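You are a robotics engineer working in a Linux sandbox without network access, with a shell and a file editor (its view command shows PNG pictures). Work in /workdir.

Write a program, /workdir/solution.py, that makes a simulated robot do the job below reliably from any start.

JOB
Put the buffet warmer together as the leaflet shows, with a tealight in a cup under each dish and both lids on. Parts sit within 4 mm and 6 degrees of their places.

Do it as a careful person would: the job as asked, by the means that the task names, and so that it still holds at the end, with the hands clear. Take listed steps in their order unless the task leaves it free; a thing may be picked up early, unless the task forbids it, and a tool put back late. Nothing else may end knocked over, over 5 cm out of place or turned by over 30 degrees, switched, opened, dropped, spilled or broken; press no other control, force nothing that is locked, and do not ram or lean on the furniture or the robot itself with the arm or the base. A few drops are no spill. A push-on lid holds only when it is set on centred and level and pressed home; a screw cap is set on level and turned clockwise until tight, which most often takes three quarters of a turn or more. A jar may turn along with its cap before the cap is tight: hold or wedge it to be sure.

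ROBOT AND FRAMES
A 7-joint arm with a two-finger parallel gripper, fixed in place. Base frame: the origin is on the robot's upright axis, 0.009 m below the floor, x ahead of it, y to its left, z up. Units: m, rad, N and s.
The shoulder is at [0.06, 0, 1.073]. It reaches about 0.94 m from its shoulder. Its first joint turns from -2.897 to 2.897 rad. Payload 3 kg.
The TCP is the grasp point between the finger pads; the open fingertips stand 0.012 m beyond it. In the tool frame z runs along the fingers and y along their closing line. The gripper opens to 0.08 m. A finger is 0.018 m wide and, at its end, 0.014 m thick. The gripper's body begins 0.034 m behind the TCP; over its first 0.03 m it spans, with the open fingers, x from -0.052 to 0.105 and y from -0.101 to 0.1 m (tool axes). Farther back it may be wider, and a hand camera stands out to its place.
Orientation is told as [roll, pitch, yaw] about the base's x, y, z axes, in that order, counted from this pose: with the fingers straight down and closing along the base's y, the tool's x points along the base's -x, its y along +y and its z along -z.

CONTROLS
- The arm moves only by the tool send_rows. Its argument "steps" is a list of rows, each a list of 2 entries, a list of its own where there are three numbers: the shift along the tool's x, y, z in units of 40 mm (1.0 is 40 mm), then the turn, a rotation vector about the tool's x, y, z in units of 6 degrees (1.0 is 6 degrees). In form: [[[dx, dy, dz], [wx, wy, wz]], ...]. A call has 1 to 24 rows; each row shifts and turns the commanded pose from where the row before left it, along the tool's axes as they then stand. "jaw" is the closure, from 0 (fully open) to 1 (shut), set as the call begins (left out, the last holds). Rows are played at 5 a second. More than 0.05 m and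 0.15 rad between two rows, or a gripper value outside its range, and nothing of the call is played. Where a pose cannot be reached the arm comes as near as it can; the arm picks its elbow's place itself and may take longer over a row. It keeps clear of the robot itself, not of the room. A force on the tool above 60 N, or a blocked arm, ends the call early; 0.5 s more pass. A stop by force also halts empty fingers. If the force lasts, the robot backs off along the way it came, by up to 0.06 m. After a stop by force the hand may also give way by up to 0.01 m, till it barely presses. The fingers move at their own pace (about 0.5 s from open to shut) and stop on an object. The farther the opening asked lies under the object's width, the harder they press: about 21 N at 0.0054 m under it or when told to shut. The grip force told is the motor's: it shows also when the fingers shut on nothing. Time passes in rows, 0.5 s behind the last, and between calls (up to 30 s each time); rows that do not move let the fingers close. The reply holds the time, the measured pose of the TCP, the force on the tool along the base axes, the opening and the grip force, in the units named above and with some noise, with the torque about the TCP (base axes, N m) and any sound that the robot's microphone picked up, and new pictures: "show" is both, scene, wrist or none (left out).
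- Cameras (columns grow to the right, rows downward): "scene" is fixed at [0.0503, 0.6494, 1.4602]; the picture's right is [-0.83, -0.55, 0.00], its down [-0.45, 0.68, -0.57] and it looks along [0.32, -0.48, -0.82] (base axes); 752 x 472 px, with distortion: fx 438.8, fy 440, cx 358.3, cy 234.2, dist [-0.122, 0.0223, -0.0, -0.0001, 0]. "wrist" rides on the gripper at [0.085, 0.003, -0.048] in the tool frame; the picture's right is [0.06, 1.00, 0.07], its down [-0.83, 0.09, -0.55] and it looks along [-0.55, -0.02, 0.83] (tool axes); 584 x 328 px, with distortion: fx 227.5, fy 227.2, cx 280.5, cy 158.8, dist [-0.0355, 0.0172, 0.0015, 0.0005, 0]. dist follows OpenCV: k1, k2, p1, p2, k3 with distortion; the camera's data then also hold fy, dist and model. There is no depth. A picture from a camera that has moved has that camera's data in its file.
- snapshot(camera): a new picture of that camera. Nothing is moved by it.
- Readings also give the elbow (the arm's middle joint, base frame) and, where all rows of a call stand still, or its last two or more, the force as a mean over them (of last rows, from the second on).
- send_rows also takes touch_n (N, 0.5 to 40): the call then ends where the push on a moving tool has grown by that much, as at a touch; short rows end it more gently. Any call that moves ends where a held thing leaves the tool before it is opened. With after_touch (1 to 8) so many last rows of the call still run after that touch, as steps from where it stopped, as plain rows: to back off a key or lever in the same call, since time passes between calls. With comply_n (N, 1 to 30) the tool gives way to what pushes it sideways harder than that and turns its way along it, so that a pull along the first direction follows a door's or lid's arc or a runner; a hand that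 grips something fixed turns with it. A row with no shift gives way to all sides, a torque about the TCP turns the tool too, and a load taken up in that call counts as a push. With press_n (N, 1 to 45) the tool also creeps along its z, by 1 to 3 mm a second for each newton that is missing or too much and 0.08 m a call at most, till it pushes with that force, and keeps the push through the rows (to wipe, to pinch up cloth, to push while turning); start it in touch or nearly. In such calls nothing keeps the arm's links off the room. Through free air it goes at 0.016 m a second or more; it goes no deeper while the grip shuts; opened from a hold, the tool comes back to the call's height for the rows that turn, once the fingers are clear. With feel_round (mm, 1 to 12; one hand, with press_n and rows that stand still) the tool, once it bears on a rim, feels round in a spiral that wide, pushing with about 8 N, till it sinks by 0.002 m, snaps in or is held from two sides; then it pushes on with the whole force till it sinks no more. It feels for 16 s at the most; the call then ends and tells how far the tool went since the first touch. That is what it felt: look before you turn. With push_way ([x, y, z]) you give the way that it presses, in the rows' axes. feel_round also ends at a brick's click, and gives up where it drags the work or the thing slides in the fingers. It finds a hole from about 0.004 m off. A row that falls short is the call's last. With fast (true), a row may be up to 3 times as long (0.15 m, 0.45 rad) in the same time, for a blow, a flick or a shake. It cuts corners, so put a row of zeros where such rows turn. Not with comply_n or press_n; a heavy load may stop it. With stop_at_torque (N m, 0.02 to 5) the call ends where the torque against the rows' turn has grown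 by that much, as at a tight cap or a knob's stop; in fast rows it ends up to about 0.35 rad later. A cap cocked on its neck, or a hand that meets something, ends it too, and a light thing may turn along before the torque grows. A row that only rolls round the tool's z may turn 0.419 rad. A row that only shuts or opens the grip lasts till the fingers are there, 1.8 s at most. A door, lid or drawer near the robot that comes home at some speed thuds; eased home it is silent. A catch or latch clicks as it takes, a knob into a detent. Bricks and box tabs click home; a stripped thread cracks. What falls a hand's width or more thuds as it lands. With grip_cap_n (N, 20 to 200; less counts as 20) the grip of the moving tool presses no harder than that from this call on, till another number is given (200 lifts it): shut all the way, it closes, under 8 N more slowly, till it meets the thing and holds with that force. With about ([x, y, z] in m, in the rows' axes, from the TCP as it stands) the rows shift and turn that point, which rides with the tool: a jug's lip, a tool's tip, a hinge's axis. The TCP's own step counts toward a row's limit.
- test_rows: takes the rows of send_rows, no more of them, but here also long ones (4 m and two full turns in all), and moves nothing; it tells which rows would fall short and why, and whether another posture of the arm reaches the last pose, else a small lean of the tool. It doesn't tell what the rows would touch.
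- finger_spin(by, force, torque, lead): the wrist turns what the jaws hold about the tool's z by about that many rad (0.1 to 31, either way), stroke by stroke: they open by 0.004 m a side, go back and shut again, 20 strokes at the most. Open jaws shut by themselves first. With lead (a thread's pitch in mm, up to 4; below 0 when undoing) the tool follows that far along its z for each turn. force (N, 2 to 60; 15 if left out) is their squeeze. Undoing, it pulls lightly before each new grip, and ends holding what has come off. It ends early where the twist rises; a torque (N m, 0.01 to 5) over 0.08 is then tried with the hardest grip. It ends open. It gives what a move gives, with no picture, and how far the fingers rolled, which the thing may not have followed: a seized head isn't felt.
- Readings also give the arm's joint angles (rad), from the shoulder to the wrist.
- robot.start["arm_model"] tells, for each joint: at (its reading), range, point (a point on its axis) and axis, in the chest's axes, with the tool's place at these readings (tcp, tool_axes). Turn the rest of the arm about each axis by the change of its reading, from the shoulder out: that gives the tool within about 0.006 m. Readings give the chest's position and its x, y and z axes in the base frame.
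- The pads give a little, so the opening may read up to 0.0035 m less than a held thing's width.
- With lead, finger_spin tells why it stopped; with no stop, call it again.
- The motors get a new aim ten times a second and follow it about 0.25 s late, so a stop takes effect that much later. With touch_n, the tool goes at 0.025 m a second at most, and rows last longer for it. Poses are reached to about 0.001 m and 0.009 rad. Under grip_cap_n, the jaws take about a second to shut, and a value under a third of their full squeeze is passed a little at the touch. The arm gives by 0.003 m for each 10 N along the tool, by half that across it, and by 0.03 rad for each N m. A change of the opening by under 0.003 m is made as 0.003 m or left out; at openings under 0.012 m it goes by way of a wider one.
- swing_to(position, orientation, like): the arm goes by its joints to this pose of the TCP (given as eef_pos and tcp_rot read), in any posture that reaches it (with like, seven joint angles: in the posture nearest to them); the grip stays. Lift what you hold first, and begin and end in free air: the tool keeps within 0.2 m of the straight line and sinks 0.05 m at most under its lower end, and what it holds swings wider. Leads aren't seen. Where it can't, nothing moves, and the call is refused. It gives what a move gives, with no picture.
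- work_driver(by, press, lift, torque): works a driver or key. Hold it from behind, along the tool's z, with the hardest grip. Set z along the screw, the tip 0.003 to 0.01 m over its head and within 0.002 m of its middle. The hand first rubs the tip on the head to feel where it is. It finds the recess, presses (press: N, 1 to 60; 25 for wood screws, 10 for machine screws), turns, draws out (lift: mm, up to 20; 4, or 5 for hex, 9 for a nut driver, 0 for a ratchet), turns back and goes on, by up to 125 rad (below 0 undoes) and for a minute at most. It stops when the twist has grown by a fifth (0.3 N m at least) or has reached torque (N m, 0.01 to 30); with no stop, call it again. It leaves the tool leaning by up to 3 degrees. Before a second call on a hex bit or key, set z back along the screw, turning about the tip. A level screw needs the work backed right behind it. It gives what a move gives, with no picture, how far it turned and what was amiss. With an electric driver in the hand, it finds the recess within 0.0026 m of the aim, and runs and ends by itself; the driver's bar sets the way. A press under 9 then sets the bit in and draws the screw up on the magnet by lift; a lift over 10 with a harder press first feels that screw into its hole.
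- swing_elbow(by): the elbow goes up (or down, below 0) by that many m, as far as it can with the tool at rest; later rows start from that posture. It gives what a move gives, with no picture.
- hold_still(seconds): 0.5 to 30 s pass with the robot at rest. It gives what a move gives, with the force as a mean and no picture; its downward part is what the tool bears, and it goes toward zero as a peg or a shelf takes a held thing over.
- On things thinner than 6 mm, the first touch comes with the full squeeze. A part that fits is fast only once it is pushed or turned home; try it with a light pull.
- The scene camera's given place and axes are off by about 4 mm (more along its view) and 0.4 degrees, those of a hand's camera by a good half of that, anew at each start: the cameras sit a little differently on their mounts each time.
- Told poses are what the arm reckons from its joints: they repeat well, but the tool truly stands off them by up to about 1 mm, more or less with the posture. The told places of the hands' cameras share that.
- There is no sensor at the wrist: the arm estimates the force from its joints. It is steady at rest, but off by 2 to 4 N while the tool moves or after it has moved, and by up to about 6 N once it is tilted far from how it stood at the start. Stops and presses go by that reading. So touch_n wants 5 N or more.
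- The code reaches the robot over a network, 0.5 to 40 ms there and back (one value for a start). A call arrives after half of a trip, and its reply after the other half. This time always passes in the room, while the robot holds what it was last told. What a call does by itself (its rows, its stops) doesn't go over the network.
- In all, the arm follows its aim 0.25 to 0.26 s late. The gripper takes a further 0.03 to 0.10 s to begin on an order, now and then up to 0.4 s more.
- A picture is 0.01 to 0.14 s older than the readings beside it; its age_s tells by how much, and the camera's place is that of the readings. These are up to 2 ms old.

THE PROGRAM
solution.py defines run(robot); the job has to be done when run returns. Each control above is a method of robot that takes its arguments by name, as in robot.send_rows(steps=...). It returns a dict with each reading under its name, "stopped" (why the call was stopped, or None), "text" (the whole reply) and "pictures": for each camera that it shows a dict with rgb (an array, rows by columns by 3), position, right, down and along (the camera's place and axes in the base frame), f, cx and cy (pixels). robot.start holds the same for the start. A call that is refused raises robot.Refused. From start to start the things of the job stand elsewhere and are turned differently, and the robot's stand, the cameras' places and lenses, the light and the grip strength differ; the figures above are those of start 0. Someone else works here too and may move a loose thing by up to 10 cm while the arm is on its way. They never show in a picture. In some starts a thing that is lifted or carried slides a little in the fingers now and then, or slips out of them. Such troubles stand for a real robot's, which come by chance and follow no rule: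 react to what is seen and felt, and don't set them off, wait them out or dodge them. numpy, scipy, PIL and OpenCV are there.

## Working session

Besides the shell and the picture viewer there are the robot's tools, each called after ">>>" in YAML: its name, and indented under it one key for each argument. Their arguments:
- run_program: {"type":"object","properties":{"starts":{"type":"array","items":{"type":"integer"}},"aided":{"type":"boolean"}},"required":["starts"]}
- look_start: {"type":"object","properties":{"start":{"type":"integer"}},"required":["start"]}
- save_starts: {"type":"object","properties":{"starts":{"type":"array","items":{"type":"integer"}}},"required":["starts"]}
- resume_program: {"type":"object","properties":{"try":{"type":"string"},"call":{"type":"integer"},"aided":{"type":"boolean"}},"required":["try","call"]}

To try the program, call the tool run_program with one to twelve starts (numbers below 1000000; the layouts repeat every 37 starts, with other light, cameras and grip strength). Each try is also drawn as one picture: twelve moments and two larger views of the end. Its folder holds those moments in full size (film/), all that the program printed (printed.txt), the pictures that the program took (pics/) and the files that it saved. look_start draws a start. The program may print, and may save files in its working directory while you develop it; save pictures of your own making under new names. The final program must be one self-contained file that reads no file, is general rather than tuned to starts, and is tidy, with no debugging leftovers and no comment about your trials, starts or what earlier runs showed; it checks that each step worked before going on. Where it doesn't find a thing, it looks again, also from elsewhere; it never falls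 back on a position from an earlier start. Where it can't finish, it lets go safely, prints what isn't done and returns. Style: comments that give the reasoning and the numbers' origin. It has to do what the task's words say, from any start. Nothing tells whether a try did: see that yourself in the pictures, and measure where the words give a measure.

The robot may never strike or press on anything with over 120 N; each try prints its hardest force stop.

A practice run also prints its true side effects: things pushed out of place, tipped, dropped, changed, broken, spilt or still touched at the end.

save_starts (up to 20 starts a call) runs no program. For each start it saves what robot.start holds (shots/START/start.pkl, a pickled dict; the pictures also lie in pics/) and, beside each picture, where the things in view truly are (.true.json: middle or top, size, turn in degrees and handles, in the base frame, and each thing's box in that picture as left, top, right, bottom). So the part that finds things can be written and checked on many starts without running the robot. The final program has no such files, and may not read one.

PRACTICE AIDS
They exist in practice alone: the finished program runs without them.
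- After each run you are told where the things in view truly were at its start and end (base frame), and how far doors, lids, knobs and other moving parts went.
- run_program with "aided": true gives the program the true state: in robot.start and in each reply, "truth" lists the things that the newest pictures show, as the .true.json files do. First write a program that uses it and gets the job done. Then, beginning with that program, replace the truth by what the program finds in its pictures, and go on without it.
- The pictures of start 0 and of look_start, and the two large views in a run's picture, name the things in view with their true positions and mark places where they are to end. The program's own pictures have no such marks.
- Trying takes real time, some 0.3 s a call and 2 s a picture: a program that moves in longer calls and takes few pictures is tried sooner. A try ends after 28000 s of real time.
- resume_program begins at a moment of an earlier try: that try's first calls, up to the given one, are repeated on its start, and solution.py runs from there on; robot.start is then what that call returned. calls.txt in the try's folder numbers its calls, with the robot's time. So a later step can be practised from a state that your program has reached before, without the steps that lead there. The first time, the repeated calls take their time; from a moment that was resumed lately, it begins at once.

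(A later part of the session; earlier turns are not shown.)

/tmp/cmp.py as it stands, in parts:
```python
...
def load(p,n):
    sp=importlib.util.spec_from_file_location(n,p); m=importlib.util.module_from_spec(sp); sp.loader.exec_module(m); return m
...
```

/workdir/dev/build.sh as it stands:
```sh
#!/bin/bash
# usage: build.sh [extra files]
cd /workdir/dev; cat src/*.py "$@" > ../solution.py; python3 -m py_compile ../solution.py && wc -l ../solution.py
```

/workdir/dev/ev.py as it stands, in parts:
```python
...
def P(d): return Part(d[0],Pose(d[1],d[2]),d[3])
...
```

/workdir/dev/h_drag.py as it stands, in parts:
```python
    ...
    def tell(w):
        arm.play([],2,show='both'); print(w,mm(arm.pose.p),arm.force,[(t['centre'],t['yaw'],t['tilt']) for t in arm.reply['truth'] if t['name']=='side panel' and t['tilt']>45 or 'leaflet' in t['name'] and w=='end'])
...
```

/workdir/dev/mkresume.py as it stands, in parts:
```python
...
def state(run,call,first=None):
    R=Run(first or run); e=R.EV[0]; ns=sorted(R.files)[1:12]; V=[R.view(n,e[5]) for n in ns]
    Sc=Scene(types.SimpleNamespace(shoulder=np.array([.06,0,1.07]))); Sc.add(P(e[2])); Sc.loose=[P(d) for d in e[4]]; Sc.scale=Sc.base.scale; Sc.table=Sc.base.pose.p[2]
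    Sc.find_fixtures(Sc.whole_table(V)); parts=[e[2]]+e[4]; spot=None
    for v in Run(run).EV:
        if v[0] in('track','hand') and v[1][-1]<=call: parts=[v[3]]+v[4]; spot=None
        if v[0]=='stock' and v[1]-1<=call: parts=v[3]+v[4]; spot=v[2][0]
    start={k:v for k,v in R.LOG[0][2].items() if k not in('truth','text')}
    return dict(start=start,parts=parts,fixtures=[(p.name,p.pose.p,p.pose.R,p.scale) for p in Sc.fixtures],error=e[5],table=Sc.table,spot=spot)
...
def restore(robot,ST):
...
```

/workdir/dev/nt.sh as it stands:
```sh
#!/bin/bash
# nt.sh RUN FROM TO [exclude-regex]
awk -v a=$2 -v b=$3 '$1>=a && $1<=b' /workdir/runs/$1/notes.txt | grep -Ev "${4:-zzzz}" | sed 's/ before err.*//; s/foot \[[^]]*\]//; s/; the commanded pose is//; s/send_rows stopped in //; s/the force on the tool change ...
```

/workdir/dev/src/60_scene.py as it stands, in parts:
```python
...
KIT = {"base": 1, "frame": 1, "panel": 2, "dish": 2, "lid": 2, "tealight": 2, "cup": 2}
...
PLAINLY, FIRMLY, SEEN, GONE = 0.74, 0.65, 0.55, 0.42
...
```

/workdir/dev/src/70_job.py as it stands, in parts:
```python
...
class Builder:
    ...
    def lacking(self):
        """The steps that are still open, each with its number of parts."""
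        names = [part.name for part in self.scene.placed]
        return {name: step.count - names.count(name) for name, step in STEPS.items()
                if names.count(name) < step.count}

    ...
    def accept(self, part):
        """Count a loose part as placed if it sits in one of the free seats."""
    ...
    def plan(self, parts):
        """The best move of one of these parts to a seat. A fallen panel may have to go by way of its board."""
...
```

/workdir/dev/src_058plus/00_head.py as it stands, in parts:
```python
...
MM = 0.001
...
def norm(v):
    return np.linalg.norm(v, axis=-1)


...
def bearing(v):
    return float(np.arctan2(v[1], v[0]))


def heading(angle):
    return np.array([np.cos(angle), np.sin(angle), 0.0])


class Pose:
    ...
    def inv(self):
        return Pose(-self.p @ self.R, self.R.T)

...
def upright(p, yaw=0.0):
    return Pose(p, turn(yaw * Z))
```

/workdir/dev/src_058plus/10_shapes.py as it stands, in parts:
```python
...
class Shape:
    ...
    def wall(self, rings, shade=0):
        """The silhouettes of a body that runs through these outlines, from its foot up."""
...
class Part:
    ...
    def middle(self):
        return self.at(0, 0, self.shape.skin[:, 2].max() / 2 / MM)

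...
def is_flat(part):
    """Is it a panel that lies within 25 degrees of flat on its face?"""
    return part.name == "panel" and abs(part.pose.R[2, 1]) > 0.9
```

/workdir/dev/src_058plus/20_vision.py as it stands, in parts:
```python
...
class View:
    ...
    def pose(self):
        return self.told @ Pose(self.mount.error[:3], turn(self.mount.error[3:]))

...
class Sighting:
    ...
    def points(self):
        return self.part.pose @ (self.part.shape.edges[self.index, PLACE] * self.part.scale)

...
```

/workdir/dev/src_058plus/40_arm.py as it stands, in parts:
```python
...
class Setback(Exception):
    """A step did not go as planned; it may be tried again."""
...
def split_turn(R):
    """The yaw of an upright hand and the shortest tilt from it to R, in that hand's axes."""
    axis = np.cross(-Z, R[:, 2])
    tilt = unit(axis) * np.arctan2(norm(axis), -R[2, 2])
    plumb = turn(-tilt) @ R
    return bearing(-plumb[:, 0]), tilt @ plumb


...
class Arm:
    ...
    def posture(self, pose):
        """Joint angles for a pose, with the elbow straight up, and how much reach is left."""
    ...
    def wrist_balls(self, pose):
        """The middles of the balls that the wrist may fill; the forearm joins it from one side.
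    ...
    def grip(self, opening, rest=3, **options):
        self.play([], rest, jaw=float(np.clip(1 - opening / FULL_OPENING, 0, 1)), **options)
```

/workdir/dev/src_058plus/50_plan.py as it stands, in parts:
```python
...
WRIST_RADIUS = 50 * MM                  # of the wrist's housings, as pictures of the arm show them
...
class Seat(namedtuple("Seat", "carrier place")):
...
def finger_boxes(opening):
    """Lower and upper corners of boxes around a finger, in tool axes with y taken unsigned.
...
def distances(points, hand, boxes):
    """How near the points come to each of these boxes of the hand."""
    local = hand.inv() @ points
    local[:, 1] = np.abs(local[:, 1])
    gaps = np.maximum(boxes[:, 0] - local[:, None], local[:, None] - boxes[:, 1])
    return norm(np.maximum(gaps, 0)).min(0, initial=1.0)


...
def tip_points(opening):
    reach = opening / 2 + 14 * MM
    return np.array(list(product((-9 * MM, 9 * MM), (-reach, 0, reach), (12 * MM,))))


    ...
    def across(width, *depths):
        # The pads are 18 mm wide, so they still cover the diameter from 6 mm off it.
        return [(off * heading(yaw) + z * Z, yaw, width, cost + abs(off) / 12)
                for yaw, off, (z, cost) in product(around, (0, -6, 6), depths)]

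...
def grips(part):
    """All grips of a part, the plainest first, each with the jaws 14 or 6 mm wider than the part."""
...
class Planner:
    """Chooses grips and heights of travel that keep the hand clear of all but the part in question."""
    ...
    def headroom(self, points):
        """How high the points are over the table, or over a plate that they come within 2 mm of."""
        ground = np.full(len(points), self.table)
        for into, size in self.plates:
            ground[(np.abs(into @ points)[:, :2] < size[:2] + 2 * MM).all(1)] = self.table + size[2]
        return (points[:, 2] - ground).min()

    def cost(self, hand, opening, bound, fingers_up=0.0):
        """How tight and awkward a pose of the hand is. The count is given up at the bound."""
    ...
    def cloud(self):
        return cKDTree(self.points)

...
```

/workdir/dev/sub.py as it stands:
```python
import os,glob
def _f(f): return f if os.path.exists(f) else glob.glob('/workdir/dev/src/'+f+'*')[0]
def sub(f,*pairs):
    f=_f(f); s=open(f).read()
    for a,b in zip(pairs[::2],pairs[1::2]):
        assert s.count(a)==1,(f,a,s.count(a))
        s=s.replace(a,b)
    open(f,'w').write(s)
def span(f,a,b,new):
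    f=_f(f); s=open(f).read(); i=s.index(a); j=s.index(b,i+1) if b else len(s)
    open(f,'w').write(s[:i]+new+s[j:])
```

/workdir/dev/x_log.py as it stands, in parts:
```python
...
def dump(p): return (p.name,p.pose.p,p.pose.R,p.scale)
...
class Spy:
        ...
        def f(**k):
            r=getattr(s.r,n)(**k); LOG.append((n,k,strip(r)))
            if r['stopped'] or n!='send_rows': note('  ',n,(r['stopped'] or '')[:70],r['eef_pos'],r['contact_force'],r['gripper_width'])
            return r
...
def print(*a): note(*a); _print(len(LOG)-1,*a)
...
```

>>> run_program:
  starts: [32,3029,3066,3027,3028,3030,3031,3032,3033,3000]
  aided: true

```text
start 32: the program ran to its end; ended at 764 s after 430 calls; force stops 0; side effects: none; picture: runs/064_start32/film.png
truly, at the start (base frame, m): warmer base middle [0.605, 0.5, 0.759], turned -44.0 degrees; top frame middle [0.458, 0.379, 0.76], turned -47.0 degrees; side panel middle [0.765, 0.298, 0.804], turned 0.0 degrees; burner cup middle [0.756, 0.116, 0.754], turned -135.0 degrees; tealight middle [0.657, 0.226, 0.765], turned 94.0 degrees; small steel dish middle [0.303, 0.542, 0.778], turned 31.0 degrees; small steel lid middle [0.211, 0.668, 0.77], turned -145.0 degrees; side panel middle [0.821, 0.331, 0.804], turned 130.0 degrees; burner cup middle [0.717, 0.2, 0.761], turned 18.0 degrees; tealight middle [0.783, 0.208, 0.765], turned 114.0 degrees; small steel dish middle [0.422, 0.667, 0.778], turned 119.0 degrees; small steel lid middle [0.317, 0.817, 0.77], turned 123.0 degrees
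truly, at the end (base frame, m): warmer base middle [0.605, 0.5, 0.759], turned -44.0 degrees; top frame middle [0.606, 0.499, 0.859], turned -43.0 degrees; side panel middle [0.523, 0.577, 0.805], turned 46.0 degrees; small steel dish middle [0.567, 0.536, 0.828], turned -43.0 degrees; small steel lid middle [0.644, 0.462, 0.861], turned 136.0 degrees; side panel middle [0.687, 0.422, 0.805], turned 46.0 degrees; small steel dish middle [0.644, 0.462, 0.828], turned 137.0 degrees; small steel lid middle [0.567, 0.536, 0.861], turned 137.0 degrees; slotted board middle [0.75, 0.272, 0.758], turned -50.0 degrees; buffet warmer leaflet middle [0.815, 0.693, 0.879], turned -33.0 degrees
427 The buffet warmer is complete.
430 c 0,-0,z16 0,-1,z16|t 0,-0,z25 1,-1,z25|p 0,-2,z63 0,1,z63|f 1,-0,z121|d 0,-1,z88 2,-0,z88|l 2,-0,z123 0,-1,z123

start 3029: the program ran to its end; ended at 958 s after 553 calls; force stops 0; side effects: none; picture: runs/064_start3029/film.png
truly, at the start (base frame, m): warmer base middle [0.605, 0.499, 0.759], turned -44.0 degrees; top frame middle [0.459, 0.379, 0.76], turned -47.0 degrees; side panel middle [0.765, 0.298, 0.804], turned 0.0 degrees; burner cup middle [0.756, 0.115, 0.754], turned -135.0 degrees; tealight middle [0.657, 0.226, 0.765], turned 94.0 degrees; small steel dish middle [0.303, 0.542, 0.778], turned 31.0 degrees; small steel lid middle [0.211, 0.668, 0.77], turned -145.0 degrees; side panel middle [0.821, 0.331, 0.804], turned 130.0 degrees; burner cup middle [0.717, 0.199, 0.761], turned 18.0 degrees; tealight middle [0.784, 0.208, 0.765], turned 114.0 degrees; small steel dish middle [0.422, 0.666, 0.778], turned 119.0 degrees; small steel lid middle [0.317, 0.817, 0.77], turned 123.0 degrees; serving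 board middle [0.311, 0.661, 0.75], turned -43.0 degrees
truly, at the end (base frame, m): warmer base middle [0.605, 0.499, 0.759], turned -44.0 degrees; top frame middle [0.606, 0.499, 0.859], turned -44.0 degrees; side panel middle [0.523, 0.576, 0.805], turned 46.0 degrees; burner cup middle [0.567, 0.536, 0.762], turned -85.0 degrees; tealight middle [0.568, 0.537, 0.77], turned 128.0 degrees; small steel dish middle [0.567, 0.536, 0.828], turned -44.0 degrees; small steel lid middle [0.644, 0.463, 0.861], turned 136.0 degrees; side panel middle [0.687, 0.422, 0.805], turned 46.0 degrees; burner cup middle [0.644, 0.463, 0.762], turned 5.0 degrees; tealight middle [0.643, 0.463, 0.77], turned 93.0 degrees; small steel dish middle [0.644, 0.462, 0.828], turned 137.0 degrees; small steel lid middle [0.567, 0.536, 0.861], turned 136.0 degrees; slotted board middle [0.75, 0.271, 0.758], turned -50.0 degrees; buffet warmer leaflet middle [0.815, 0.692, 0.879], turned -33.0 degrees
187 Setback: the panel has been moved.
206 Setback: the panel has been moved.
225 Setback: the panel has been moved.
550 The buffet warmer is complete.
553 c -0,0,z16 0,1,z16|t -0,2,z25 -0,1,z25|p 0,-2,z63 -0,2,z63|f 1,1,z121|d -0,0,z88 1,0,z88|l 0,1,z123 -0,0,z123

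start 3066: the program ran to its end; ended at 838 s after 462 calls; force stops 0; side effects: none; picture: runs/064_start3066/film.png
truly, at the start (base frame, m): warmer base middle [0.605, 0.499, 0.759], turned -44.0 degrees; top frame middle [0.459, 0.379, 0.76], turned -47.0 degrees; side panel middle [0.765, 0.298, 0.804], turned 0.0 degrees; burner cup middle [0.756, 0.115, 0.754], turned -135.0 degrees; tealight middle [0.657, 0.226, 0.765], turned 94.0 degrees; small steel dish middle [0.303, 0.542, 0.778], turned 31.0 degrees; small steel lid middle [0.211, 0.668, 0.77], turned -145.0 degrees; side panel middle [0.821, 0.331, 0.804], turned 130.0 degrees; burner cup middle [0.717, 0.199, 0.761], turned 18.0 degrees; tealight middle [0.784, 0.208, 0.765], turned 114.0 degrees; small steel dish middle [0.422, 0.666, 0.778], turned 119.0 degrees; small steel lid middle [0.317, 0.817, 0.77], turned 123.0 degrees; serving board middle [0.311, 0.661, 0.75], turned -43.0 degrees
truly, at the end (base frame, m): warmer base middle [0.605, 0.499, 0.759], turned -44.0 degrees; top frame middle [0.606, 0.499, 0.859], turned -44.0 degrees; side panel middle [0.523, 0.577, 0.805], turned 46.0 degrees; small steel dish middle [0.568, 0.534, 0.828], turned -44.0 degrees; small steel lid middle [0.644, 0.463, 0.861], turned 136.0 degrees; side panel middle [0.688, 0.422, 0.805], turned 46.0 degrees; small steel dish middle [0.644, 0.463, 0.828], turned 137.0 degrees; small steel lid middle [0.568, 0.536, 0.861], turned 136.0 degrees; slotted board middle [0.75, 0.271, 0.758], turned -50.0 degrees; buffet warmer leaflet middle [0.815, 0.692, 0.879], turned -33.0 degrees
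66 Setback: the cup has been moved.
459 The buffet warmer is complete.
462 c 0,1,z16 -0,0,z16|t -2,2,z25 0,-1,z25|p -0,-1,z63 0,2,z63|f 1,1,z121|d 2,-1,z88 0,1,z88|l 0,1,z123 0,1,z123

start 3027: the program ran to its end; ended at 736 s after 403 calls; force stops 0; side effects: none; picture: runs/064_start3027/film.png
truly, at the start (base frame, m): warmer base middle [0.545, 0.37, 0.762], turned -48.0 degrees; top frame middle [0.442, 0.254, 0.763], turned -49.0 degrees; side panel middle [0.708, 0.15, 0.81], turned 129.0 degrees; burner cup middle [0.623, 0.041, 0.764], turned 134.0 degrees; tealight middle [0.683, -0.034, 0.76], turned 96.0 degrees; small steel dish middle [0.367, 0.67, 0.781], turned -169.0 degrees; small steel lid middle [0.206, 0.592, 0.773], turned 108.0 degrees; side panel middle [0.746, 0.18, 0.81], turned 129.0 degrees; burner cup middle [0.695, 0.087, 0.764], turned 155.0 degrees; tealight middle [0.78, 0.046, 0.76], turned 102.0 degrees; small steel dish middle [0.378, 0.533, 0.781], turned 9.0 degrees; small steel lid middle [0.257, 0.478, 0.773], turned -87.0 degrees; slotted board middle [0.669, 0.119, 0.76], turned -51.0 degrees
truly, at the end (base frame, m): warmer base middle [0.545, 0.37, 0.762], turned -48.0 degrees; top frame middle [0.547, 0.371, 0.868], turned -48.0 degrees; side panel middle [0.465, 0.459, 0.811], turned -138.0 degrees; burner cup middle [0.583, 0.328, 0.765], turned 149.0 degrees; small steel dish middle [0.509, 0.411, 0.835], turned 132.0 degrees; small steel lid middle [0.509, 0.411, 0.87], turned 133.0 degrees; side panel middle [0.626, 0.281, 0.811], turned -138.0 degrees; small steel dish middle [0.584, 0.328, 0.835], turned -48.0 degrees; small steel lid middle [0.584, 0.329, 0.87], turned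 -47.0 degrees; slotted board middle [0.67, 0.12, 0.76], turned -52.0 degrees; buffet warmer leaflet middle [0.726, 0.494, 0.881], turned -51.0 degrees
400 The buffet warmer is complete.
403 c 1,0,z16 0,1,z16|t 1,0,z24 0,1,z24|p 0,0,z63 1,1,z63|f 1,2,z121|d 1,1,z88 1,1,z88|l 1,1,z123 1,2,z123

start 3028: the program ran to its end; ended at 880 s after 491 calls; force stops 0; side effects: none; picture: runs/064_start3028/film.png
truly, at the start (base frame, m): warmer base middle [0.568, 0.476, 0.75], turned -49.0 degrees; top frame middle [0.419, 0.378, 0.751], turned -39.0 degrees; side panel middle [0.677, 0.249, 0.795], turned 136.0 degrees; burner cup middle [0.565, 0.228, 0.752], turned 88.0 degrees; tealight middle [0.564, 0.269, 0.756], turned -145.0 degrees; small steel dish middle [0.178, 0.714, 0.768], turned 128.0 degrees; small steel lid middle [0.271, 0.83, 0.76], turned -162.0 degrees; side panel middle [0.724, 0.275, 0.795], turned 122.0 degrees; burner cup middle [0.59, 0.175, 0.752], turned -108.0 degrees; tealight middle [0.704, 0.131, 0.748], turned 58.0 degrees; small steel dish middle [0.367, 0.691, 0.768], turned 125.0 degrees; small steel lid middle [0.268, 0.604, 0.76], turned -132.0 degrees; serving board middle [0.273, 0.698, 0.741], turned -40.0 degrees
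truly, at the end (base frame, m): warmer base middle [0.567, 0.476, 0.75], turned -49.0 degrees; top frame middle [0.567, 0.476, 0.851], turned -49.0 degrees; side panel middle [0.642, 0.39, 0.796], turned -139.0 degrees; small steel dish middle [0.602, 0.436, 0.819], turned 131.0 degrees; small steel lid middle [0.603, 0.436, 0.852], turned 131.0 degrees; side panel middle [0.492, 0.562, 0.796], turned -139.0 degrees; small steel dish middle [0.532, 0.515, 0.819], turned 131.0 degrees; small steel lid middle [0.532, 0.516, 0.852], turned 131.0 degrees; serving board middle [0.273, 0.698, 0.741], turned -40.0 degrees; buffet warmer leaflet middle [0.714, 0.726, 0.87], turned -60.0 degrees
371 Setback: the part slipped out of the fingers.
436 Setback: the part slipped out of the fingers.
488 The buffet warmer is complete.
491 c 0,1,z17 1,1,z17|t -0,2,z25 0,-0,z25|p -0,0,z63 0,-0,z63|f 0,0,z122|d -0,0,z88 1,-1,z88|l 0,1,z123 0,-0,z123

start 3030: the program ran to its end; ended at 775 s after 437 calls; force stops 0; side effects: none; picture: runs/064_start3030/film.png
truly, at the start (base frame, m): warmer base middle [0.528, 0.552, 0.749], turned -47.0 degrees; top frame middle [0.38, 0.422, 0.751], turned -39.0 degrees; side panel middle [0.691, 0.365, 0.797], turned -5.0 degrees; burner cup middle [0.535, 0.279, 0.752], turned -74.0 degrees; tealight middle [0.598, 0.379, 0.756], turned 68.0 degrees; small steel dish middle [0.23, 0.829, 0.769], turned 71.0 degrees; small steel lid middle [0.135, 0.72, 0.761], turned 66.0 degrees; side panel middle [0.721, 0.404, 0.797], turned 142.0 degrees; burner cup middle [0.699, 0.164, 0.744], turned 19.0 degrees; tealight middle [0.71, 0.279, 0.756], turned 174.0 degrees; small steel dish middle [0.347, 0.686, 0.769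], turned 135.0 degrees; small steel lid middle [0.222, 0.621, 0.761], turned 132.0 degrees; serving board middle [0.235, 0.709, 0.74], turned -54.0 degrees
truly, at the end (base frame, m): warmer base middle [0.528, 0.552, 0.749], turned -47.0 degrees; top frame middle [0.528, 0.552, 0.856], turned -47.0 degrees; side panel middle [0.61, 0.465, 0.798], turned 43.0 degrees; burner cup middle [0.489, 0.592, 0.753], turned -57.0 degrees; small steel dish middle [0.49, 0.591, 0.822], turned 133.0 degrees; small steel lid middle [0.566, 0.511, 0.857], turned -47.0 degrees; side panel middle [0.446, 0.639, 0.798], turned -137.0 degrees; burner cup middle [0.566, 0.512, 0.753], turned 42.0 degrees; small steel dish middle [0.566, 0.511, 0.822], turned 133.0 degrees; small steel lid middle [0.49, 0.591, 0.857], turned 133.0 degrees; serving board middle [0.235, 0.709, 0.74], turned -54.0 degrees; buffet warmer leaflet middle [0.722, 0.719, 0.869], turned -40.0 degrees
76 Setback: the part slipped out of the fingers.
434 The buffet warmer is complete.
437 c 0,-1,z17 -1,1,z17|t 1,-2,z25 -1,1,z25|p -0,1,z63 0,-1,z63|f 0,0,z122|d 2,-1,z88 -0,-0,z88|l -0,-0,z123 2,-1,z123

start 3031: the program ran to its end; ended at 850 s after 504 calls; force stops 0; side effects: none; picture: runs/064_start3031/film.png
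truly, at the start (base frame, m): warmer base middle [0.449, 0.551, 0.746], turned -36.0 degrees; top frame middle [0.318, 0.41, 0.748], turned -34.0 degrees; side panel middle [0.629, 0.341, 0.792], turned 121.0 degrees; burner cup middle [0.5, 0.29, 0.749], turned 110.0 degrees; tealight middle [0.705, 0.25, 0.745], turned -139.0 degrees; small steel dish middle [0.071, 0.801, 0.764], turned -156.0 degrees; small steel lid middle [0.25, 0.806, 0.757], turned 121.0 degrees; side panel middle [0.668, 0.365, 0.792], turned 121.0 degrees; burner cup middle [0.599, 0.132, 0.741], turned -59.0 degrees; tealight middle [0.559, 0.3, 0.752], turned 125.0 degrees; small steel dish middle [0.28, 0.678, 0.764], turned 99.0 degrees; small steel lid middle [0.141, 0.605, 0.757], turned 40.0 degrees; slotted board middle [0.589, 0.317, 0.745], turned -59.0 degrees
truly, at the end (base frame, m): warmer base middle [0.448, 0.551, 0.746], turned -36.0 degrees; top frame middle [0.448, 0.552, 0.847], turned -36.0 degrees; side panel middle [0.539, 0.484, 0.793], turned -126.0 degrees; burner cup middle [0.407, 0.583, 0.749], turned 167.0 degrees; tealight middle [0.407, 0.582, 0.757], turned 179.0 degrees; small steel dish middle [0.491, 0.519, 0.815], turned 144.0 degrees; small steel lid middle [0.406, 0.582, 0.848], turned 143.0 degrees; side panel middle [0.357, 0.619, 0.793], turned -126.0 degrees; burner cup middle [0.492, 0.52, 0.749], turned -40.0 degrees; tealight middle [0.491, 0.52, 0.757], turned 116.0 degrees; small steel dish middle [0.407, 0.583, 0.815], turned -36.0 degrees; small steel lid middle [0.491, 0.52, 0.848], turned -37.0 degrees; serving board middle [0.173, 0.72, 0.737], turned -69.0 degrees; buffet warmer leaflet middle [0.635, 0.753, 0.866], turned -53.0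 degrees
501 The buffet warmer is complete.
504 c 1,2,z16 1,1,z16|t 1,1,z25 0,0,z25|p 0,-1,z64 -1,2,z64|f -1,1,z122|d 1,-1,z88 1,2,z88|l 1,0,z123 0,0,z123

start 3032: the program ran to its end; ended at 771 s after 436 calls; force stops 0; side effects: none; picture: runs/064_start3032/film.png
truly, at the start (base frame, m): warmer base middle [0.594, 0.459, 0.743], turned -52.0 degrees; top frame middle [0.473, 0.32, 0.745], turned -57.0 degrees; side panel middle [0.738, 0.239, 0.791], turned 149.0 degrees; burner cup middle [0.638, 0.195, 0.746], turned 136.0 degrees; tealight middle [0.725, 0.171, 0.75], turned -115.0 degrees; small steel dish middle [0.396, 0.76, 0.763], turned -50.0 degrees; small steel lid middle [0.233, 0.634, 0.755], turned -65.0 degrees; side panel middle [0.8, 0.253, 0.791], turned 112.0 degrees; burner cup middle [0.688, 0.123, 0.746], turned 73.0 degrees; tealight middle [0.833, 0.111, 0.742], turned 51.0 degrees; small steel dish middle [0.45, 0.614, 0.763], turned -68.0 degrees; small steel lid middle [0.321, 0.51, 0.755], turned -160.0 degrees
truly, at the end (base frame, m): warmer base middle [0.594, 0.459, 0.743], turned -52.0 degrees; top frame middle [0.593, 0.459, 0.849], turned -52.0 degrees; side panel middle [0.666, 0.365, 0.792], turned -142.0 degrees; burner cup middle [0.561, 0.503, 0.747], turned -160.0 degrees; small steel dish middle [0.559, 0.502, 0.816], turned -52.0 degrees; small steel lid middle [0.56, 0.503, 0.85], turned -52.0 degrees; side panel middle [0.521, 0.553, 0.792], turned -142.0 degrees; burner cup middle [0.628, 0.415, 0.747], turned 83.0 degrees; small steel dish middle [0.627, 0.415, 0.816], turned -52.0 degrees; small steel lid middle [0.628, 0.415, 0.85], turned 128.0 degrees; serving board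 middle [0.341, 0.625, 0.734], turned -49.0 degrees
390 Setback: the lid has been moved.
433 The buffet warmer is complete.
436 c 0,1,z18 0,-0,z18|t -0,2,z26 1,0,z26|p -0,-1,z64 -1,0,z64|f -1,-1,z122|d -0,-1,z89 -0,-1,z89|l -0,0,z124 0,-0,z124

start 3033: the program ran to its end; ended at 776 s after 443 calls; force stops 0; side effects: none; picture: runs/064_start3033/film.png
truly, at the start (base frame, m): warmer base middle [0.799, 0.148, 0.762], turned -78.0 degrees; top frame middle [0.616, 0.15, 0.763], turned -83.0 degrees; side panel middle [0.774, -0.146, 0.808], turned 101.0 degrees; burner cup middle [0.761, -0.274, 0.757], turned 42.0 degrees; tealight middle [0.718, -0.058, 0.765], turned -6.0 degrees; small steel dish middle [0.588, 0.521, 0.781], turned -150.0 degrees; small steel lid middle [0.763, 0.52, 0.773], turned -116.0 degrees; side panel middle [0.807, -0.141, 0.808], turned 95.0 degrees; burner cup middle [0.606, -0.094, 0.764], turned 153.0 degrees; tealight middle [0.701, -0.185, 0.768], turned 158.0 degrees; small steel dish middle [0.578, 0.369, 0.781], turned 88.0 degrees; small steel lid middle [0.73, 0.393, 0.773], turned 98.0 degrees; slotted board middle [0.713, -0.15, 0.761], turned -85.0 degrees; serving board middle [0.665, 0.442, 0.753], turned -96.0 degrees
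truly, at the end (base frame, m): warmer base middle [0.799, 0.149, 0.762], turned -78.0 degrees; top frame middle [0.799, 0.148, 0.865], turned -78.0 degrees; side panel middle [0.775, 0.262, 0.809], turned -168.0 degrees; burner cup middle [0.81, 0.095, 0.765], turned 118.0 degrees; tealight middle [0.788, 0.201, 0.773], turned -91.0 degrees; small steel dish middle [0.809, 0.096, 0.832], turned 102.0 degrees; small steel lid middle [0.811, 0.096, 0.866], turned -78.0 degrees; side panel middle [0.823, 0.036, 0.809], turned -168.0 degrees; burner cup middle [0.788, 0.201, 0.765], turned 164.0 degrees; tealight middle [0.81, 0.094, 0.773], turned 168.0 degrees; small steel dish middle [0.787, 0.2, 0.832], turned 102.0 degrees; small steel lid middle [0.787, 0.2, 0.866], turned 102.0 degrees; slotted board middle [0.713, -0.15, 0.761], turned -85.0 degrees; buffet warmer leaflet middle [1.062, 0.146, 0.882], turned -67.0 degrees
440 The buffet warmer is complete.
443 c 1,-0,z17 1,0,z17|t 1,0,z25 2,-1,z25|p -0,0,z63 0,-0,z63|f 1,-0,z123|d -0,-1,z88 2,-1,z88|l 0,1,z124 2,-1,z124

start 3000: the program ran to its end; ended at 826 s after 491 calls; force stops 0; side effects: none; picture: runs/064_start3000/film.png
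truly, at the start (base frame, m): warmer base middle [0.526, 0.47, 0.754], turned -67.0 degrees; top frame middle [0.399, 0.34, 0.756], turned -57.0 degrees; side panel middle [0.678, 0.23, 0.803], turned 152.0 degrees; burner cup middle [0.516, 0.196, 0.757], turned -142.0 degrees; tealight middle [0.575, 0.224, 0.761], turned 144.0 degrees; small steel dish middle [0.234, 0.768, 0.774], turned 52.0 degrees; small steel lid middle [0.125, 0.667, 0.766], turned -169.0 degrees; side panel middle [0.706, 0.269, 0.803], turned 129.0 degrees; burner cup middle [0.641, 0.059, 0.749], turned -51.0 degrees; tealight middle [0.765, 0.16, 0.753], turned -16.0 degrees; small steel dish middle [0.35, 0.685, 0.774], turned 140.0 degrees; small steel lid middle [0.236, 0.583, 0.766], turned 144.0 degrees; slotted board middle [0.628, 0.206, 0.753], turned -51.0 degrees
truly, at the end (base frame, m): warmer base middle [0.526, 0.47, 0.754], turned -67.0 degrees; top frame middle [0.525, 0.47, 0.863], turned -67.0 degrees; side panel middle [0.572, 0.358, 0.804], turned -157.0 degrees; small steel dish middle [0.547, 0.419, 0.829], turned -67.0 degrees; small steel lid middle [0.548, 0.419, 0.864], turned 113.0 degrees; side panel middle [0.478, 0.582, 0.804], turned -157.0 degrees; small steel dish middle [0.503, 0.521, 0.829], turned 113.0 degrees; small steel lid middle [0.503, 0.522, 0.864], turned 113.0 degrees; serving board middle [0.236, 0.676, 0.745], turned -42.0 degrees; buffet warmer leaflet middle [0.8, 0.58, 0.874], turned -56.0 degrees
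488 The buffet warmer is complete.
491 c -0,-1,z17 -0,-0,z17|t -0,-1,z25 -1,-1,z25|p -0,-1,z63 -0,-0,z63|f -0,-1,z122|d -2,-1,z88 1,-1,z88|l -1,0,z123 -0,-1,z123
```

```bash
cd /workdir/dev; ./nt.sh 064_start3029 180 330 | cut -c1-170; grep -c swing_to ../runs/064_*/notes.txt; grep -A9 "PICK panel cost 2" ../runs/064_start{32,3066}/notes.txt | cut -d- -f2- | cut -c1-170;  python3 ev.py 064_start3029:track:187:panel 064_start3029:track:206:panel
```

```text
183 track panel 2 0.75 [0.0,-0.3,-0.1] err [0.7,0.2,0.1] tilt 0.5/0
183 PICK panel cost 0.02 [0.0,0.0,75.7] lean [0. 0. 0.] q [ 0.4   0.99  0.    1.15 -0.01  0.99  0.41] ('base',0)
187 track panel 1 0.45 [0.0,0.0,0.0] err [0.7,0.2,0.1] tilt 0.5/0
187 Setback: the panel has been moved.
189 STOCK
197 stock: missing [] [] 1s
202 track panel 2 0.72 [0.0,0.0,-0.0] err [1.0,0.2,0.6] tilt 0.5/0
202 PICK panel cost 0.02 [0.0,0.0,75.7] lean [0. 0. 0.] q [ 0.4   0.99  0.    1.15 -0.01  0.99  0.41] ('base',0)
206 track panel 1 0.47 [0.0,0.0,0.0] err [1.0,0.2,0.6] tilt 0.5/0
206 Setback: the panel has been moved.
208 STOCK
216 stock: missing [] [] 1s
221 track panel 2 0.89 [-0.0,0.0,0.0] err [1.0,0.1,1.1] tilt 0.4/0
221 PICK panel cost 0.01 [0.0,0.0,75.7] lean [0. 0. 0.] q [ 0.4   0.99  0.    1.15 -0.    0.99  0.41] ('base',0)
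225 track panel 1 0.48 [0.0,0.0,0.0] err [1.0,0.1,1.1] tilt 0.4/0
225 Setback: the panel has been moved.
227 STOCK
235 stock: missing [] [] 1s
240 track panel 2 0.72 [0.0,-0.0,-0.0] err [0.9,0.1,0.7] tilt 0.4/0
240 PICK panel cost 0.02 [0.0,0.0,75.7] lean [0. 0. 0.] q [ 0.4   0.99  0.    1.15 -0.01  0.99  0.41] ('base',0)
244 track panel 1 0.53 [0.0,0.0,0.0] err [0.9,0.1,0.7] tilt 0.4/0
247   held 0.0029 33.3 [ 0.649  1.044 -0.396  1.129  0.394  1.042  0.239]
249   in hand panel [0.1,0.1,0.1] [-0.   0.4  0. ]  0.0029 err [0.8,-0.1,-0.1] tilt 0.2/0
253   in hand panel [-0.2,0.2,-0.0] [ 0.  -0.2  0. ]  0.0029 err [0.4,0.1,0.5] tilt 0.2/0
253 track base 1 0.90 [0.1,0.0,0.1] err [0.8,0.8,0.7] tilt 0.0/0
260   down True [-0.9,-0.1,-0.4] [-0.1,-0.5,-1.6]
269 track panel 2 0.90 [-0.0,-0.0,-0.0] err [0.5,0.1,-0.3] tilt 0.4/0
269   seat panel [0.5,-0.0,-0.9] tilt 0.4 yaw 0.0
275 track panel 2 0.93 [-0.0,-0.0,-0.0] err [0.6,-0.2,0.9] tilt 0.4/0
275 PICK panel cost 2.75 [31.4,0.0,103.7] lean [ -0. -10.  -0.] q [ 0.44  1.09  0.    0.94  0.06  0.93 -0.29] ('base',0)
280 track panel 1 0.96 [-0.1,0.2,0.1] err [0.4,-0.0,1.0] tilt 0.4/0
288   held 0.0194 33.1 [ 0.553  1.112 -0.218  0.922  0.286  0.962 -0.367]
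290   in hand panel [0.6,0.2,-0.2] [-0.   0.2 -0.4]  0.0194 err [-0.2,0.2,0.9] tilt 0.2/0
293   in hand panel [-0.3,0.2,0.1] [-0.2  0.1 -0.1]  0.0194 err [0.2,-0.1,0.5] tilt 0.5/0
293 track base 1 0.95 [0.3,0.4,-0.0] err [1.0,0.7,0.6] tilt 0.0/0
300   down True [-0.2,0.2,-0.1] [1.0,-1.8,-0.6]
309 track panel 2 0.94 [0.0,0.0,-0.0] err [0.3,0.9,0.8] tilt 0.2/0
309   seat panel [0.0,0.1,0.2] tilt 0.2 yaw -0.1
315 track panel 2 0.91 [-0.1,-0.1,0.1] err [0.3,-0.3,-0.2] tilt 0.3/0
320 track frame 2 0.92 [-0.0,0.0,-0.0] err [0.1,0.0,1.0] tilt 0.2/0
320 PICK frame cost 0.01 [-125.6,0.0,17.5] lean [0. 0. 0.] q [ 0.53  0.59  0.    2.14  0.    0.41 -0.22] ('base',0)
324 track frame 1 0.88 [-0.3,0.0,-0.0] err [-0.2,0.1,1.0] tilt 0.2/0
../runs/064_start3000/notes.txt:0
../runs/064_start3027/notes.txt:0
../runs/064_start3028/notes.txt:0
../runs/064_start3029/notes.txt:0
../runs/064_start3030/notes.txt:0
../runs/064_start3031/notes.txt:0
../runs/064_start3032/notes.txt:0
../runs/064_start3033/notes.txt:0
../runs/064_start3066/notes.txt:0
../runs/064_start32/notes.txt:0
0. -10.  -0.] q [ 0.44  1.1   0.    0.93  0.05  0.95 -0.29] ('base', 0)
208 track panel 1 0.96 [-0.3, -0.1, 0.0] err [-0.9, 0.1, -0.0] tilt 0.1/0
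213   held 0.0196 20.9 [ 0.564  1.112 -0.234  0.929  0.304  0.96  -0.374]
215   in hand panel [0.3, 0.4, 0.0] [ 0.  -0.  -0.2] foot [0.1, 0.3, 0.0] 0.0196 err [-0.5, 0.6, 0.2] tilt 0.1/0 before err [-0.2, 0.4, 0.3] tilt 0.2/0
218   in hand panel [-0.6, -0.3, -0.3] [ 0.1 -0.2  0. ] foot [-0.9, -0.4, -0.3] 0.0196 err [0.0, 0.7, 0.7] tilt 0.1/0 before err [-0.2, 1.4, 0.2] tilt 0.1/0
218 track base 1 0.97 [0.3, -0.2, 0.0] err [-0.3, -0.4, -0.3] tilt 0.1/0
222   down True [0.2, -0.1, -0.1] [-5.5, 4.2, 2.5]
231 track panel 2 0.92 [0.0, 0.0, -0.0] err [-0.6, -0.3, -0.2] tilt 0.1/0
231   seat panel [-0.3, 0.3, 0.1] tilt 0.1 yaw -0.1
236 track frame 2 0.98 [0.0, -0.0, 0.0] err [-0.1, -0.1, 0.5] tilt 0.1/0
-
0. -10.  -0.] q [ 0.44  1.1   0.    0.93  0.05  0.95 -0.29] ('base', 0)
218 track panel 1 0.98 [-0.3, 0.3, 0.0] err [-1.4, 1.3, 1.0] tilt 0.2/0
221   held 0.019 58.0 [ 0.642  1.143 -0.393  0.906  0.471  0.995 -0.436]
223   in hand panel [-0.1, 0.2, -0.1] [ 0.3 -0.2  0.5] foot [-0.3, -0.2, -0.1] 0.019 err [-1.2, 1.8, 1.1] tilt 0.1/0 before err [-1.3, 1.8, 0.9] tilt 0.2/0
226   in hand panel [0.2, 0.3, -0.4] [-0.3  0.2 -0.3] foot [0.4, 0.7, -0.3] 0.019 err [-0.4, 2.0, 0.6] tilt 0.3/0 before err [-0.5, 1.5, 0.4] tilt 0.1/0
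226 track base 1 0.98 [0.5, 0.7, 0.0] err [-0.6, 1.7, 0.8] tilt 0.2/0
233   down True [0.0, -0.0, -1.1] [0.2, 1.2, -0.5]
242 track panel 2 0.96 [-0.0, -0.0, 0.0] err [-1.7, 1.3, 1.2] tilt 2.1/2
242   seat panel [-0.0, -1.8, 0.4] tilt 2.1 yaw -0.2
247 track panel 2 0.90 [0.3, -0.1, -0.4] err [-1.5, 0.5, 0.7] tilt 2.6/2
```

View /workdir/view/ev.png

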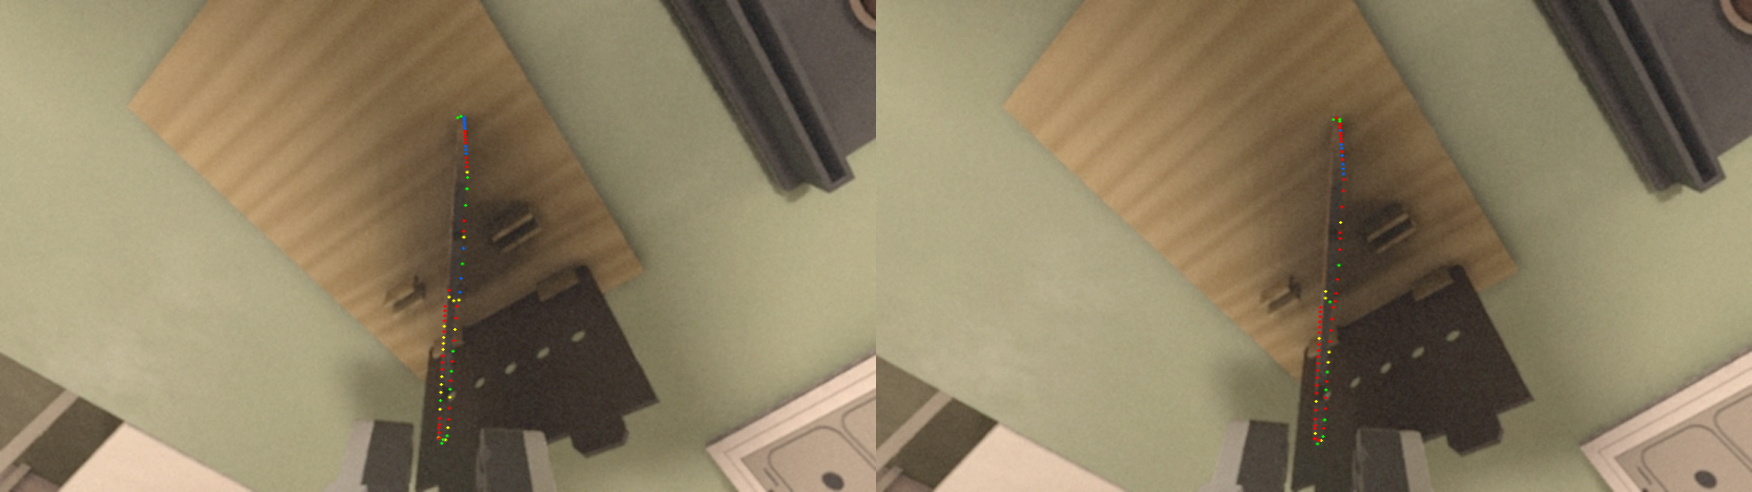

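```bash
cd /workdir/dev; cat > e.py <<'E'
from sub import sub
sub('70','''        # From so low, a fallen panel's black paint may shine; there the fingers have to tell.
        if share is not None and share < (GONE + SEEN) / 2 and not is_flat(part):
            raise Setback(f"the {part.name} has been moved")
        hand = part.pose @ grip.hand
        self.tried.append(hand)
''','''        hand = part.pose @ grip.hand
        # From so low, black paint may shine or be seen against black. So the fingers have to tell
        # for a fallen panel, and for a part that has been found again just where it was missed.
        by_feel = is_flat(part) or any(norm(hand.p - old.p) < 5 * MM for old in self.tried)
        self.tried.append(hand)
        if share is not None and share < (GONE + SEEN) / 2 and not by_feel:
            raise Setback(f"the {part.name} has been moved")
''')
E
python3 e.py; ./build.sh; cat > t75.py <<'E'
from mkresume import *
L={}
for d in sorted(glob.glob('/workdir/runs/0*/log.pkl'))[::-1]:
    run=d.split('/')[3]; k=int(run.split('start')[1])%37
    if k in L or k%2!=int(sys.argv[1]) or ' survey ' not in open(d.replace('log.pkl','notes.txt')).read(): continue
    try: L[k]=state(run,0); print(k,run,len(L[k]['parts']),[f[0] for f in L[k]['fixtures']],flush=True)
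    except Exception as e: print(run,repr(e))
pickle.dump(L,open('layouts%s.pkl'%sys.argv[1],'wb'))
E
(python3 t75.py 0 & python3 t75.py 1; wait) | awk '{printf "%s; ",$0}' | sed "s/\['board', 'leaflet'\]/ok/g"
```

```text
2204 ../solution.py
35 064_start3032 12 ok; 32 064_start32 12 ok; 33 064_start3030 12 ok; 36 064_start3033 12 ok; 31 064_start3028 12 ok; 34 064_start3031 12 ok; 3 064_start3000 12 ok; 30 064_start3027 12 ok; 28 056_start28 12 ok; 23 056_start23 12 ok; 26 056_start26 12 ok; 29 056_start1028 12 ok; 24 056_start1023 12 ok; 25 056_start1024 12 ok; 22 056_start1021 12 ok; 21 056_start1020 12 ok; 20 056_start1019 12 ok; 17 047_start165 12 ok; 18 047_start166 12 ok; 15 047_start163 12 ok; 16 047_start164 12 ok; 13 047_start161 12 ok; 14 047_start162 12 ok; 11 047_start159 12 ok; 12 047_start160 12 ok; 9 047_start157 12 ok; 10 047_start158 12 ok; 7 047_start155 12 ok; 8 047_start156 12 ok; 5 044_start153 12 ok; 6 044_start154 12 ok; 1 044_start149 12 ok; 4 044_start152 12 ok; 19 044_start130 12 ok; 2 044_start150 12 ok; 0 044_start148 12 ok; 
```

```bash
cd /workdir/dev; cat > t76.py <<'E'
from mkresume import *
import time
L={**pickle.load(open('layouts0.pkl','rb')),**pickle.load(open('layouts1.pkl','rb'))}
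SH=np.array([.06,0,1.073])
def frame_of(ST):
    P_=[P(d) for d in ST['parts']]; base=[p for p in P_ if p.name=='base'][0]; board=P(ST['fixtures'][0])
    return upright(base.pose.p,bearing(board.pose.p-np.mean([p.pose.p for p in P_ if p.name in('dish','lid')],0)))
FAR={n:max(norm((d[1]-SH)[:2]) for ST in L.values() for d in ST['parts'] if d[0]==n) for n in KIT}
def combo(seed):
    rng=np.random.default_rng(seed)
    while True:
        a,b=rng.choice(sorted(L),2); A=L[a]; M=frame_of(L[b])@upright(np.r_[rng.normal(0,.012,2),0],rng.normal(0,.05))@frame_of(A).inv()
        mv=lambda d:(d[0],M@d[1],M.R@d[2],d[3])
        ST={**A,'parts':[mv(d) for d in A['parts']],'fixtures':[mv(d) for d in A['fixtures']],'table':A['table']+M.p[2]}
        if all(norm((d[1]-SH)[:2])<FAR[d[0]]+.02 for d in ST['parts']): return ST,(int(a),int(b))
def play(ST):
    b=restore(types.SimpleNamespace(start=ST['start']),ST); s=b.scene; worst=(0,'')
    while b.lacking():
        name=next(iter(b.lacking())); loose=[p for p in s.loose if p.name==name]; pn=b.plan(loose)
        if not pn: return b,(99,name,[round(float(norm((p.pose.p-SH)[:2])),3) for p in loose])
        worst=max(worst,(round(float(pn.cost),1),name)); pn.part.pose=pn.seat.pose; assert b.accept(pn.part)
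    return b,worst
if __name__=='__main__':
    if sys.argv[1]=='0': print({k:round(float(v),3) for k,v in FAR.items()})
    t=time.time()
    for seed in range(int(sys.argv[1]),int(sys.argv[2])):
        ST,ab=combo(seed); w=play(ST)[1]
        if w[0]>4: print(seed,ab,w,flush=True)
        if time.time()-t>540: break
    print('upto',seed,time.time()-t)
E
export OMP_NUM_THREADS=1 OPENBLAS_NUM_THREADS=1; python3 t76.py 0 1000 & python3 t76.py 1000 2000 > /tmp/o2; wait; cat /tmp/o2
```

```text
{'base': 0.774, 'frame': 0.591, 'panel': 0.829, 'dish': 0.89, 'lid': 0.885, 'tealight': 0.839, 'cup': 0.815}
53 (28, 0) (5.1, 'tealight')
59 (29, 21) (99, 'dish', [0.885])
146 (32, 29) (99, 'lid', [0.89])
167 (28, 4) (4.6, 'tealight')
182 (29, 5) (99, 'dish', [0.897])
218 (36, 5) (99, 'lid', [0.903])
upto 257 540.7762117385864
1041 (32, 33) (99, 'lid', [0.897])
1059 (23, 16) (99, 'lid', [0.898])
1186 (28, 32) (7.3, 'tealight')
1199 (21, 36) (99, 'lid', [0.901])
1215 (6, 1) (99, 'dish', [0.882])
upto 1247 541.0994384288788
```

```bash
cd /workdir/dev; cat > t77.py <<'E'
from t76 import *
for seed in map(int,sys.argv[1:]):
    b,w=play(combo(seed)[0]); s=b.scene; arm=b.arm; print(seed,w)
    if w[0]<99: continue
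    p=[p for p in s.loose if p.name==w[1]][0]; pl=Planner(s,p); out=[]; print('  3d',norm(p.middle()-SH))
    for g in grips(p):
        h=p.pose@g.hand; near = pl.points[norm(pl.points - h @ (-0.1 * Z)) < 0.17]; q,sp=arm.posture(h)
        if g.opening-g.width>.01 or sp<-.03: continue
        m=[pl.headroom(h@tip_points(g.opening))*1e3+2,((h@pl.hull)[:,2].min()-pl.table-.008)*1e3-1.5,distances(near,h,pl.body).min()*1e3-2,distances(near,h,finger_boxes(g.opening)).min()*1e3-.5,(pl.cloud.query(arm.wrist_balls(h))[0].min()-WRIST_RADIUS)*1e3]
        out.append((round(sp*1e3,1),np.round(m).tolist(),(g.hand.p*1e3).round().tolist(),round(np.degrees(split_turn(g.hand.R)[1][1])),pl.cost(h,g.opening,99)))
    for o in sorted(out)[::-1][:2]: print('  ',*o)
print('3d max',{n:round(float(max(norm(P(d).middle()-SH) for ST in L.values() for d in ST['parts'] if d[0]==n)),3) for n in KIT})
E
python3 t77.py 59 146 182 1041 1215
```

```text
59 (99, 'dish', [0.885])
  3d 0.9358679182065944
   19.5 [49.0, 54.0, 45.0, 62.0, 103.0] [-45.0, 0.0, 54.0] 40 inf
   19.5 [49.0, 23.0, 15.0, 62.0, 103.0] [-45.0, 0.0, 54.0] -40 0.11831784742582299
146 (99, 'lid', [0.89])
  3d 0.9452856797152694
   1.3 [26.0, 30.0, 998.0, 1000.0, 102.0] [0.0, 0.0, 32.0] 40 inf
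   1.3 [26.0, -1.0, 998.0, 1000.0, 102.0] [0.0, 0.0, 32.0] -40 inf
182 (99, 'dish', [0.897])
  3d 0.9452783292845633
   10.4 [49.0, 54.0, 45.0, 62.0, 105.0] [-45.0, 0.0, 54.0] 40 inf
   10.4 [49.0, 23.0, 15.0, 62.0, 105.0] [-45.0, 0.0, 54.0] -40 0.09452649804394522
1041 (99, 'lid', [0.897])
  3d 0.9500848913740207
   -3.8 [26.0, 30.0, 998.0, 1000.0, 110.0] [0.0, 0.0, 32.0] 40 inf
   -3.8 [26.0, -1.0, 998.0, 1000.0, 110.0] [0.0, 0.0, 32.0] -40 inf
1215 (99, 'dish', [0.882])
  3d 0.9352002909733247
   14.1 [45.0, 57.0, 998.0, 1000.0, 100.0] [-45.0, 0.0, 54.0] 40 0.4759586298769617
   14.1 [45.0, 33.0, 998.0, 1000.0, 100.0] [-45.0, 0.0, 54.0] -40 0.0063413108194879065
3d max {'base': 0.836, 'frame': 0.669, 'panel': 0.872, 'dish': 0.938, 'lid': 0.94, 'tealight': 0.901, 'cup': 0.877}
```

```bash
cd /workdir/dev; cat > e.py <<'E'
from sub import sub
sub('50','''        return [((0, 0, 18), yaw, 23, 0) for yaw in around]
''','''        return across(23, (18, 0))
''','''    # A dish is pinched across its rim, which is 13 mm wide with the wall.
''','''    # A dish is pinched across its rim, which is 13 mm wide with the wall; off the middle only to gain reach.
''','''    return [((x, y, 41.5), yaw + along, 13, abs(y) / 200) for yaw in both for x, y, along in rims]
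''','''    return [((x, y, 41.5) + off * heading(along), yaw + along, 13, abs(y) / 200 + abs(off) / 8)
            for yaw in both for x, y, along in rims for off in (0, -11, 11, -22, 22)]
''')
E
python3 e.py; ./build.sh; sed -i "s/if all(norm((d\[1\]-SH)\[:2\])<FAR\[d\[0\]\]+.02 for d in ST\['parts'\])/if all(norm(P(d).middle()-SH)<.943 for d in ST['parts'])/" t76.py; grep -n "<.943" t76.py | cut -c1-80
export OMP_NUM_THREADS=1 OPENBLAS_NUM_THREADS=1; python3 t77.py 59 1215; python3 t76.py 0 1000 & python3 t76.py 1000 2000 > /tmp/o2; wait; cat /tmp/o2
```

```text
2205 ../solution.py
15:        if all(norm(P(d).middle()-SH)<.943 for d in ST['parts']): return ST,(
59 (4.0, 'dish')
1215 (4.9, 'dish')
3d max {'base': 0.836, 'frame': 0.669, 'panel': 0.872, 'dish': 0.938, 'lid': 0.94, 'tealight': 0.901, 'cup': 0.877}
{'base': 0.774, 'frame': 0.591, 'panel': 0.829, 'dish': 0.89, 'lid': 0.885, 'tealight': 0.839, 'cup': 0.815}
42 (3, 28) (6.6, 'tealight')
53 (28, 0) (5.1, 'tealight')
117 (4, 32) (99, 'cup', [0.871])
167 (28, 4) (4.6, 'tealight')
194 (34, 32) (4.2, 'tealight')
206 (19, 32) (99, 'tealight', [0.879])
229 (19, 32) (9.3, 'tealight')
upto 229 549.8005120754242
1051 (3, 28) (7.6, 'tealight')
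1186 (28, 32) (7.3, 'tealight')
1215 (6, 1) (4.9, 'dish')
upto 1246 541.7180261611938
```

```bash
cd /workdir/dev; sed -i "s/for o in sorted(out)\[::-1\]\[:2\]: print('  ',\*o)/for o in sorted([o for o in out if o[0]>2],key=lambda o:(o[4],-min(o[1])))[:4]: print('  ',*o)/" t77.py; python3 t77.py 117 206; cat > x_off.py <<'E'

_holds=holds
def holds(name):
    H=_holds(name)
    if name=='dish': return [(p,y,w,c-2.75) for p,y,w,c in H if c>2.7]
    if name=='lid': return [h for h in H if h[3]>0]
    return H
_sg=standing_grips
def standing_grips(part):
    for h,w,c in _sg(part):
        if part.name not in('dish','lid') or -h.R[2,2]<.92: yield h,w,c
E
./build.sh x_log.py x_off.py
```

```text
117 (99, 'cup', [0.871])
  3d 0.9273218748091061
   6.2 [4.0, -2.0, -2.0, 16.0, 7.0] [0.0, 0.0, 17.0] -30 inf
   6.9 [4.0, -2.0, -2.0, 14.0, 25.0] [0.0, 0.0, 17.0] -30 inf
   5.3 [4.0, -2.0, -2.0, 12.0, 38.0] [0.0, 0.0, 17.0] -30 inf
   6.2 [4.0, 20.0, -2.0, 16.0, 7.0] [0.0, 0.0, 17.0] 30 inf
206 (99, 'tealight', [0.879])
  3d 0.9333454044910232
   2.5 [4.0, 4.0, -2.0, -0.0, 40.0] [0.0, 0.0, 24.0] -30 inf
   2.5 [4.0, 26.0, -2.0, -0.0, 40.0] [0.0, 0.0, 24.0] 30 inf
   4.1 [4.0, 20.0, -2.0, 3.0, 26.0] [0.0, 0.0, 24.0] 35 inf
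   7.6 [4.0, 20.0, -2.0, -0.0, 29.0] [0.0, 0.0, 24.0] 35 inf
3d max {'base': 0.836, 'frame': 0.669, 'panel': 0.872, 'dish': 0.938, 'lid': 0.94, 'tealight': 0.901, 'cup': 0.877}
2293 ../solution.py
```

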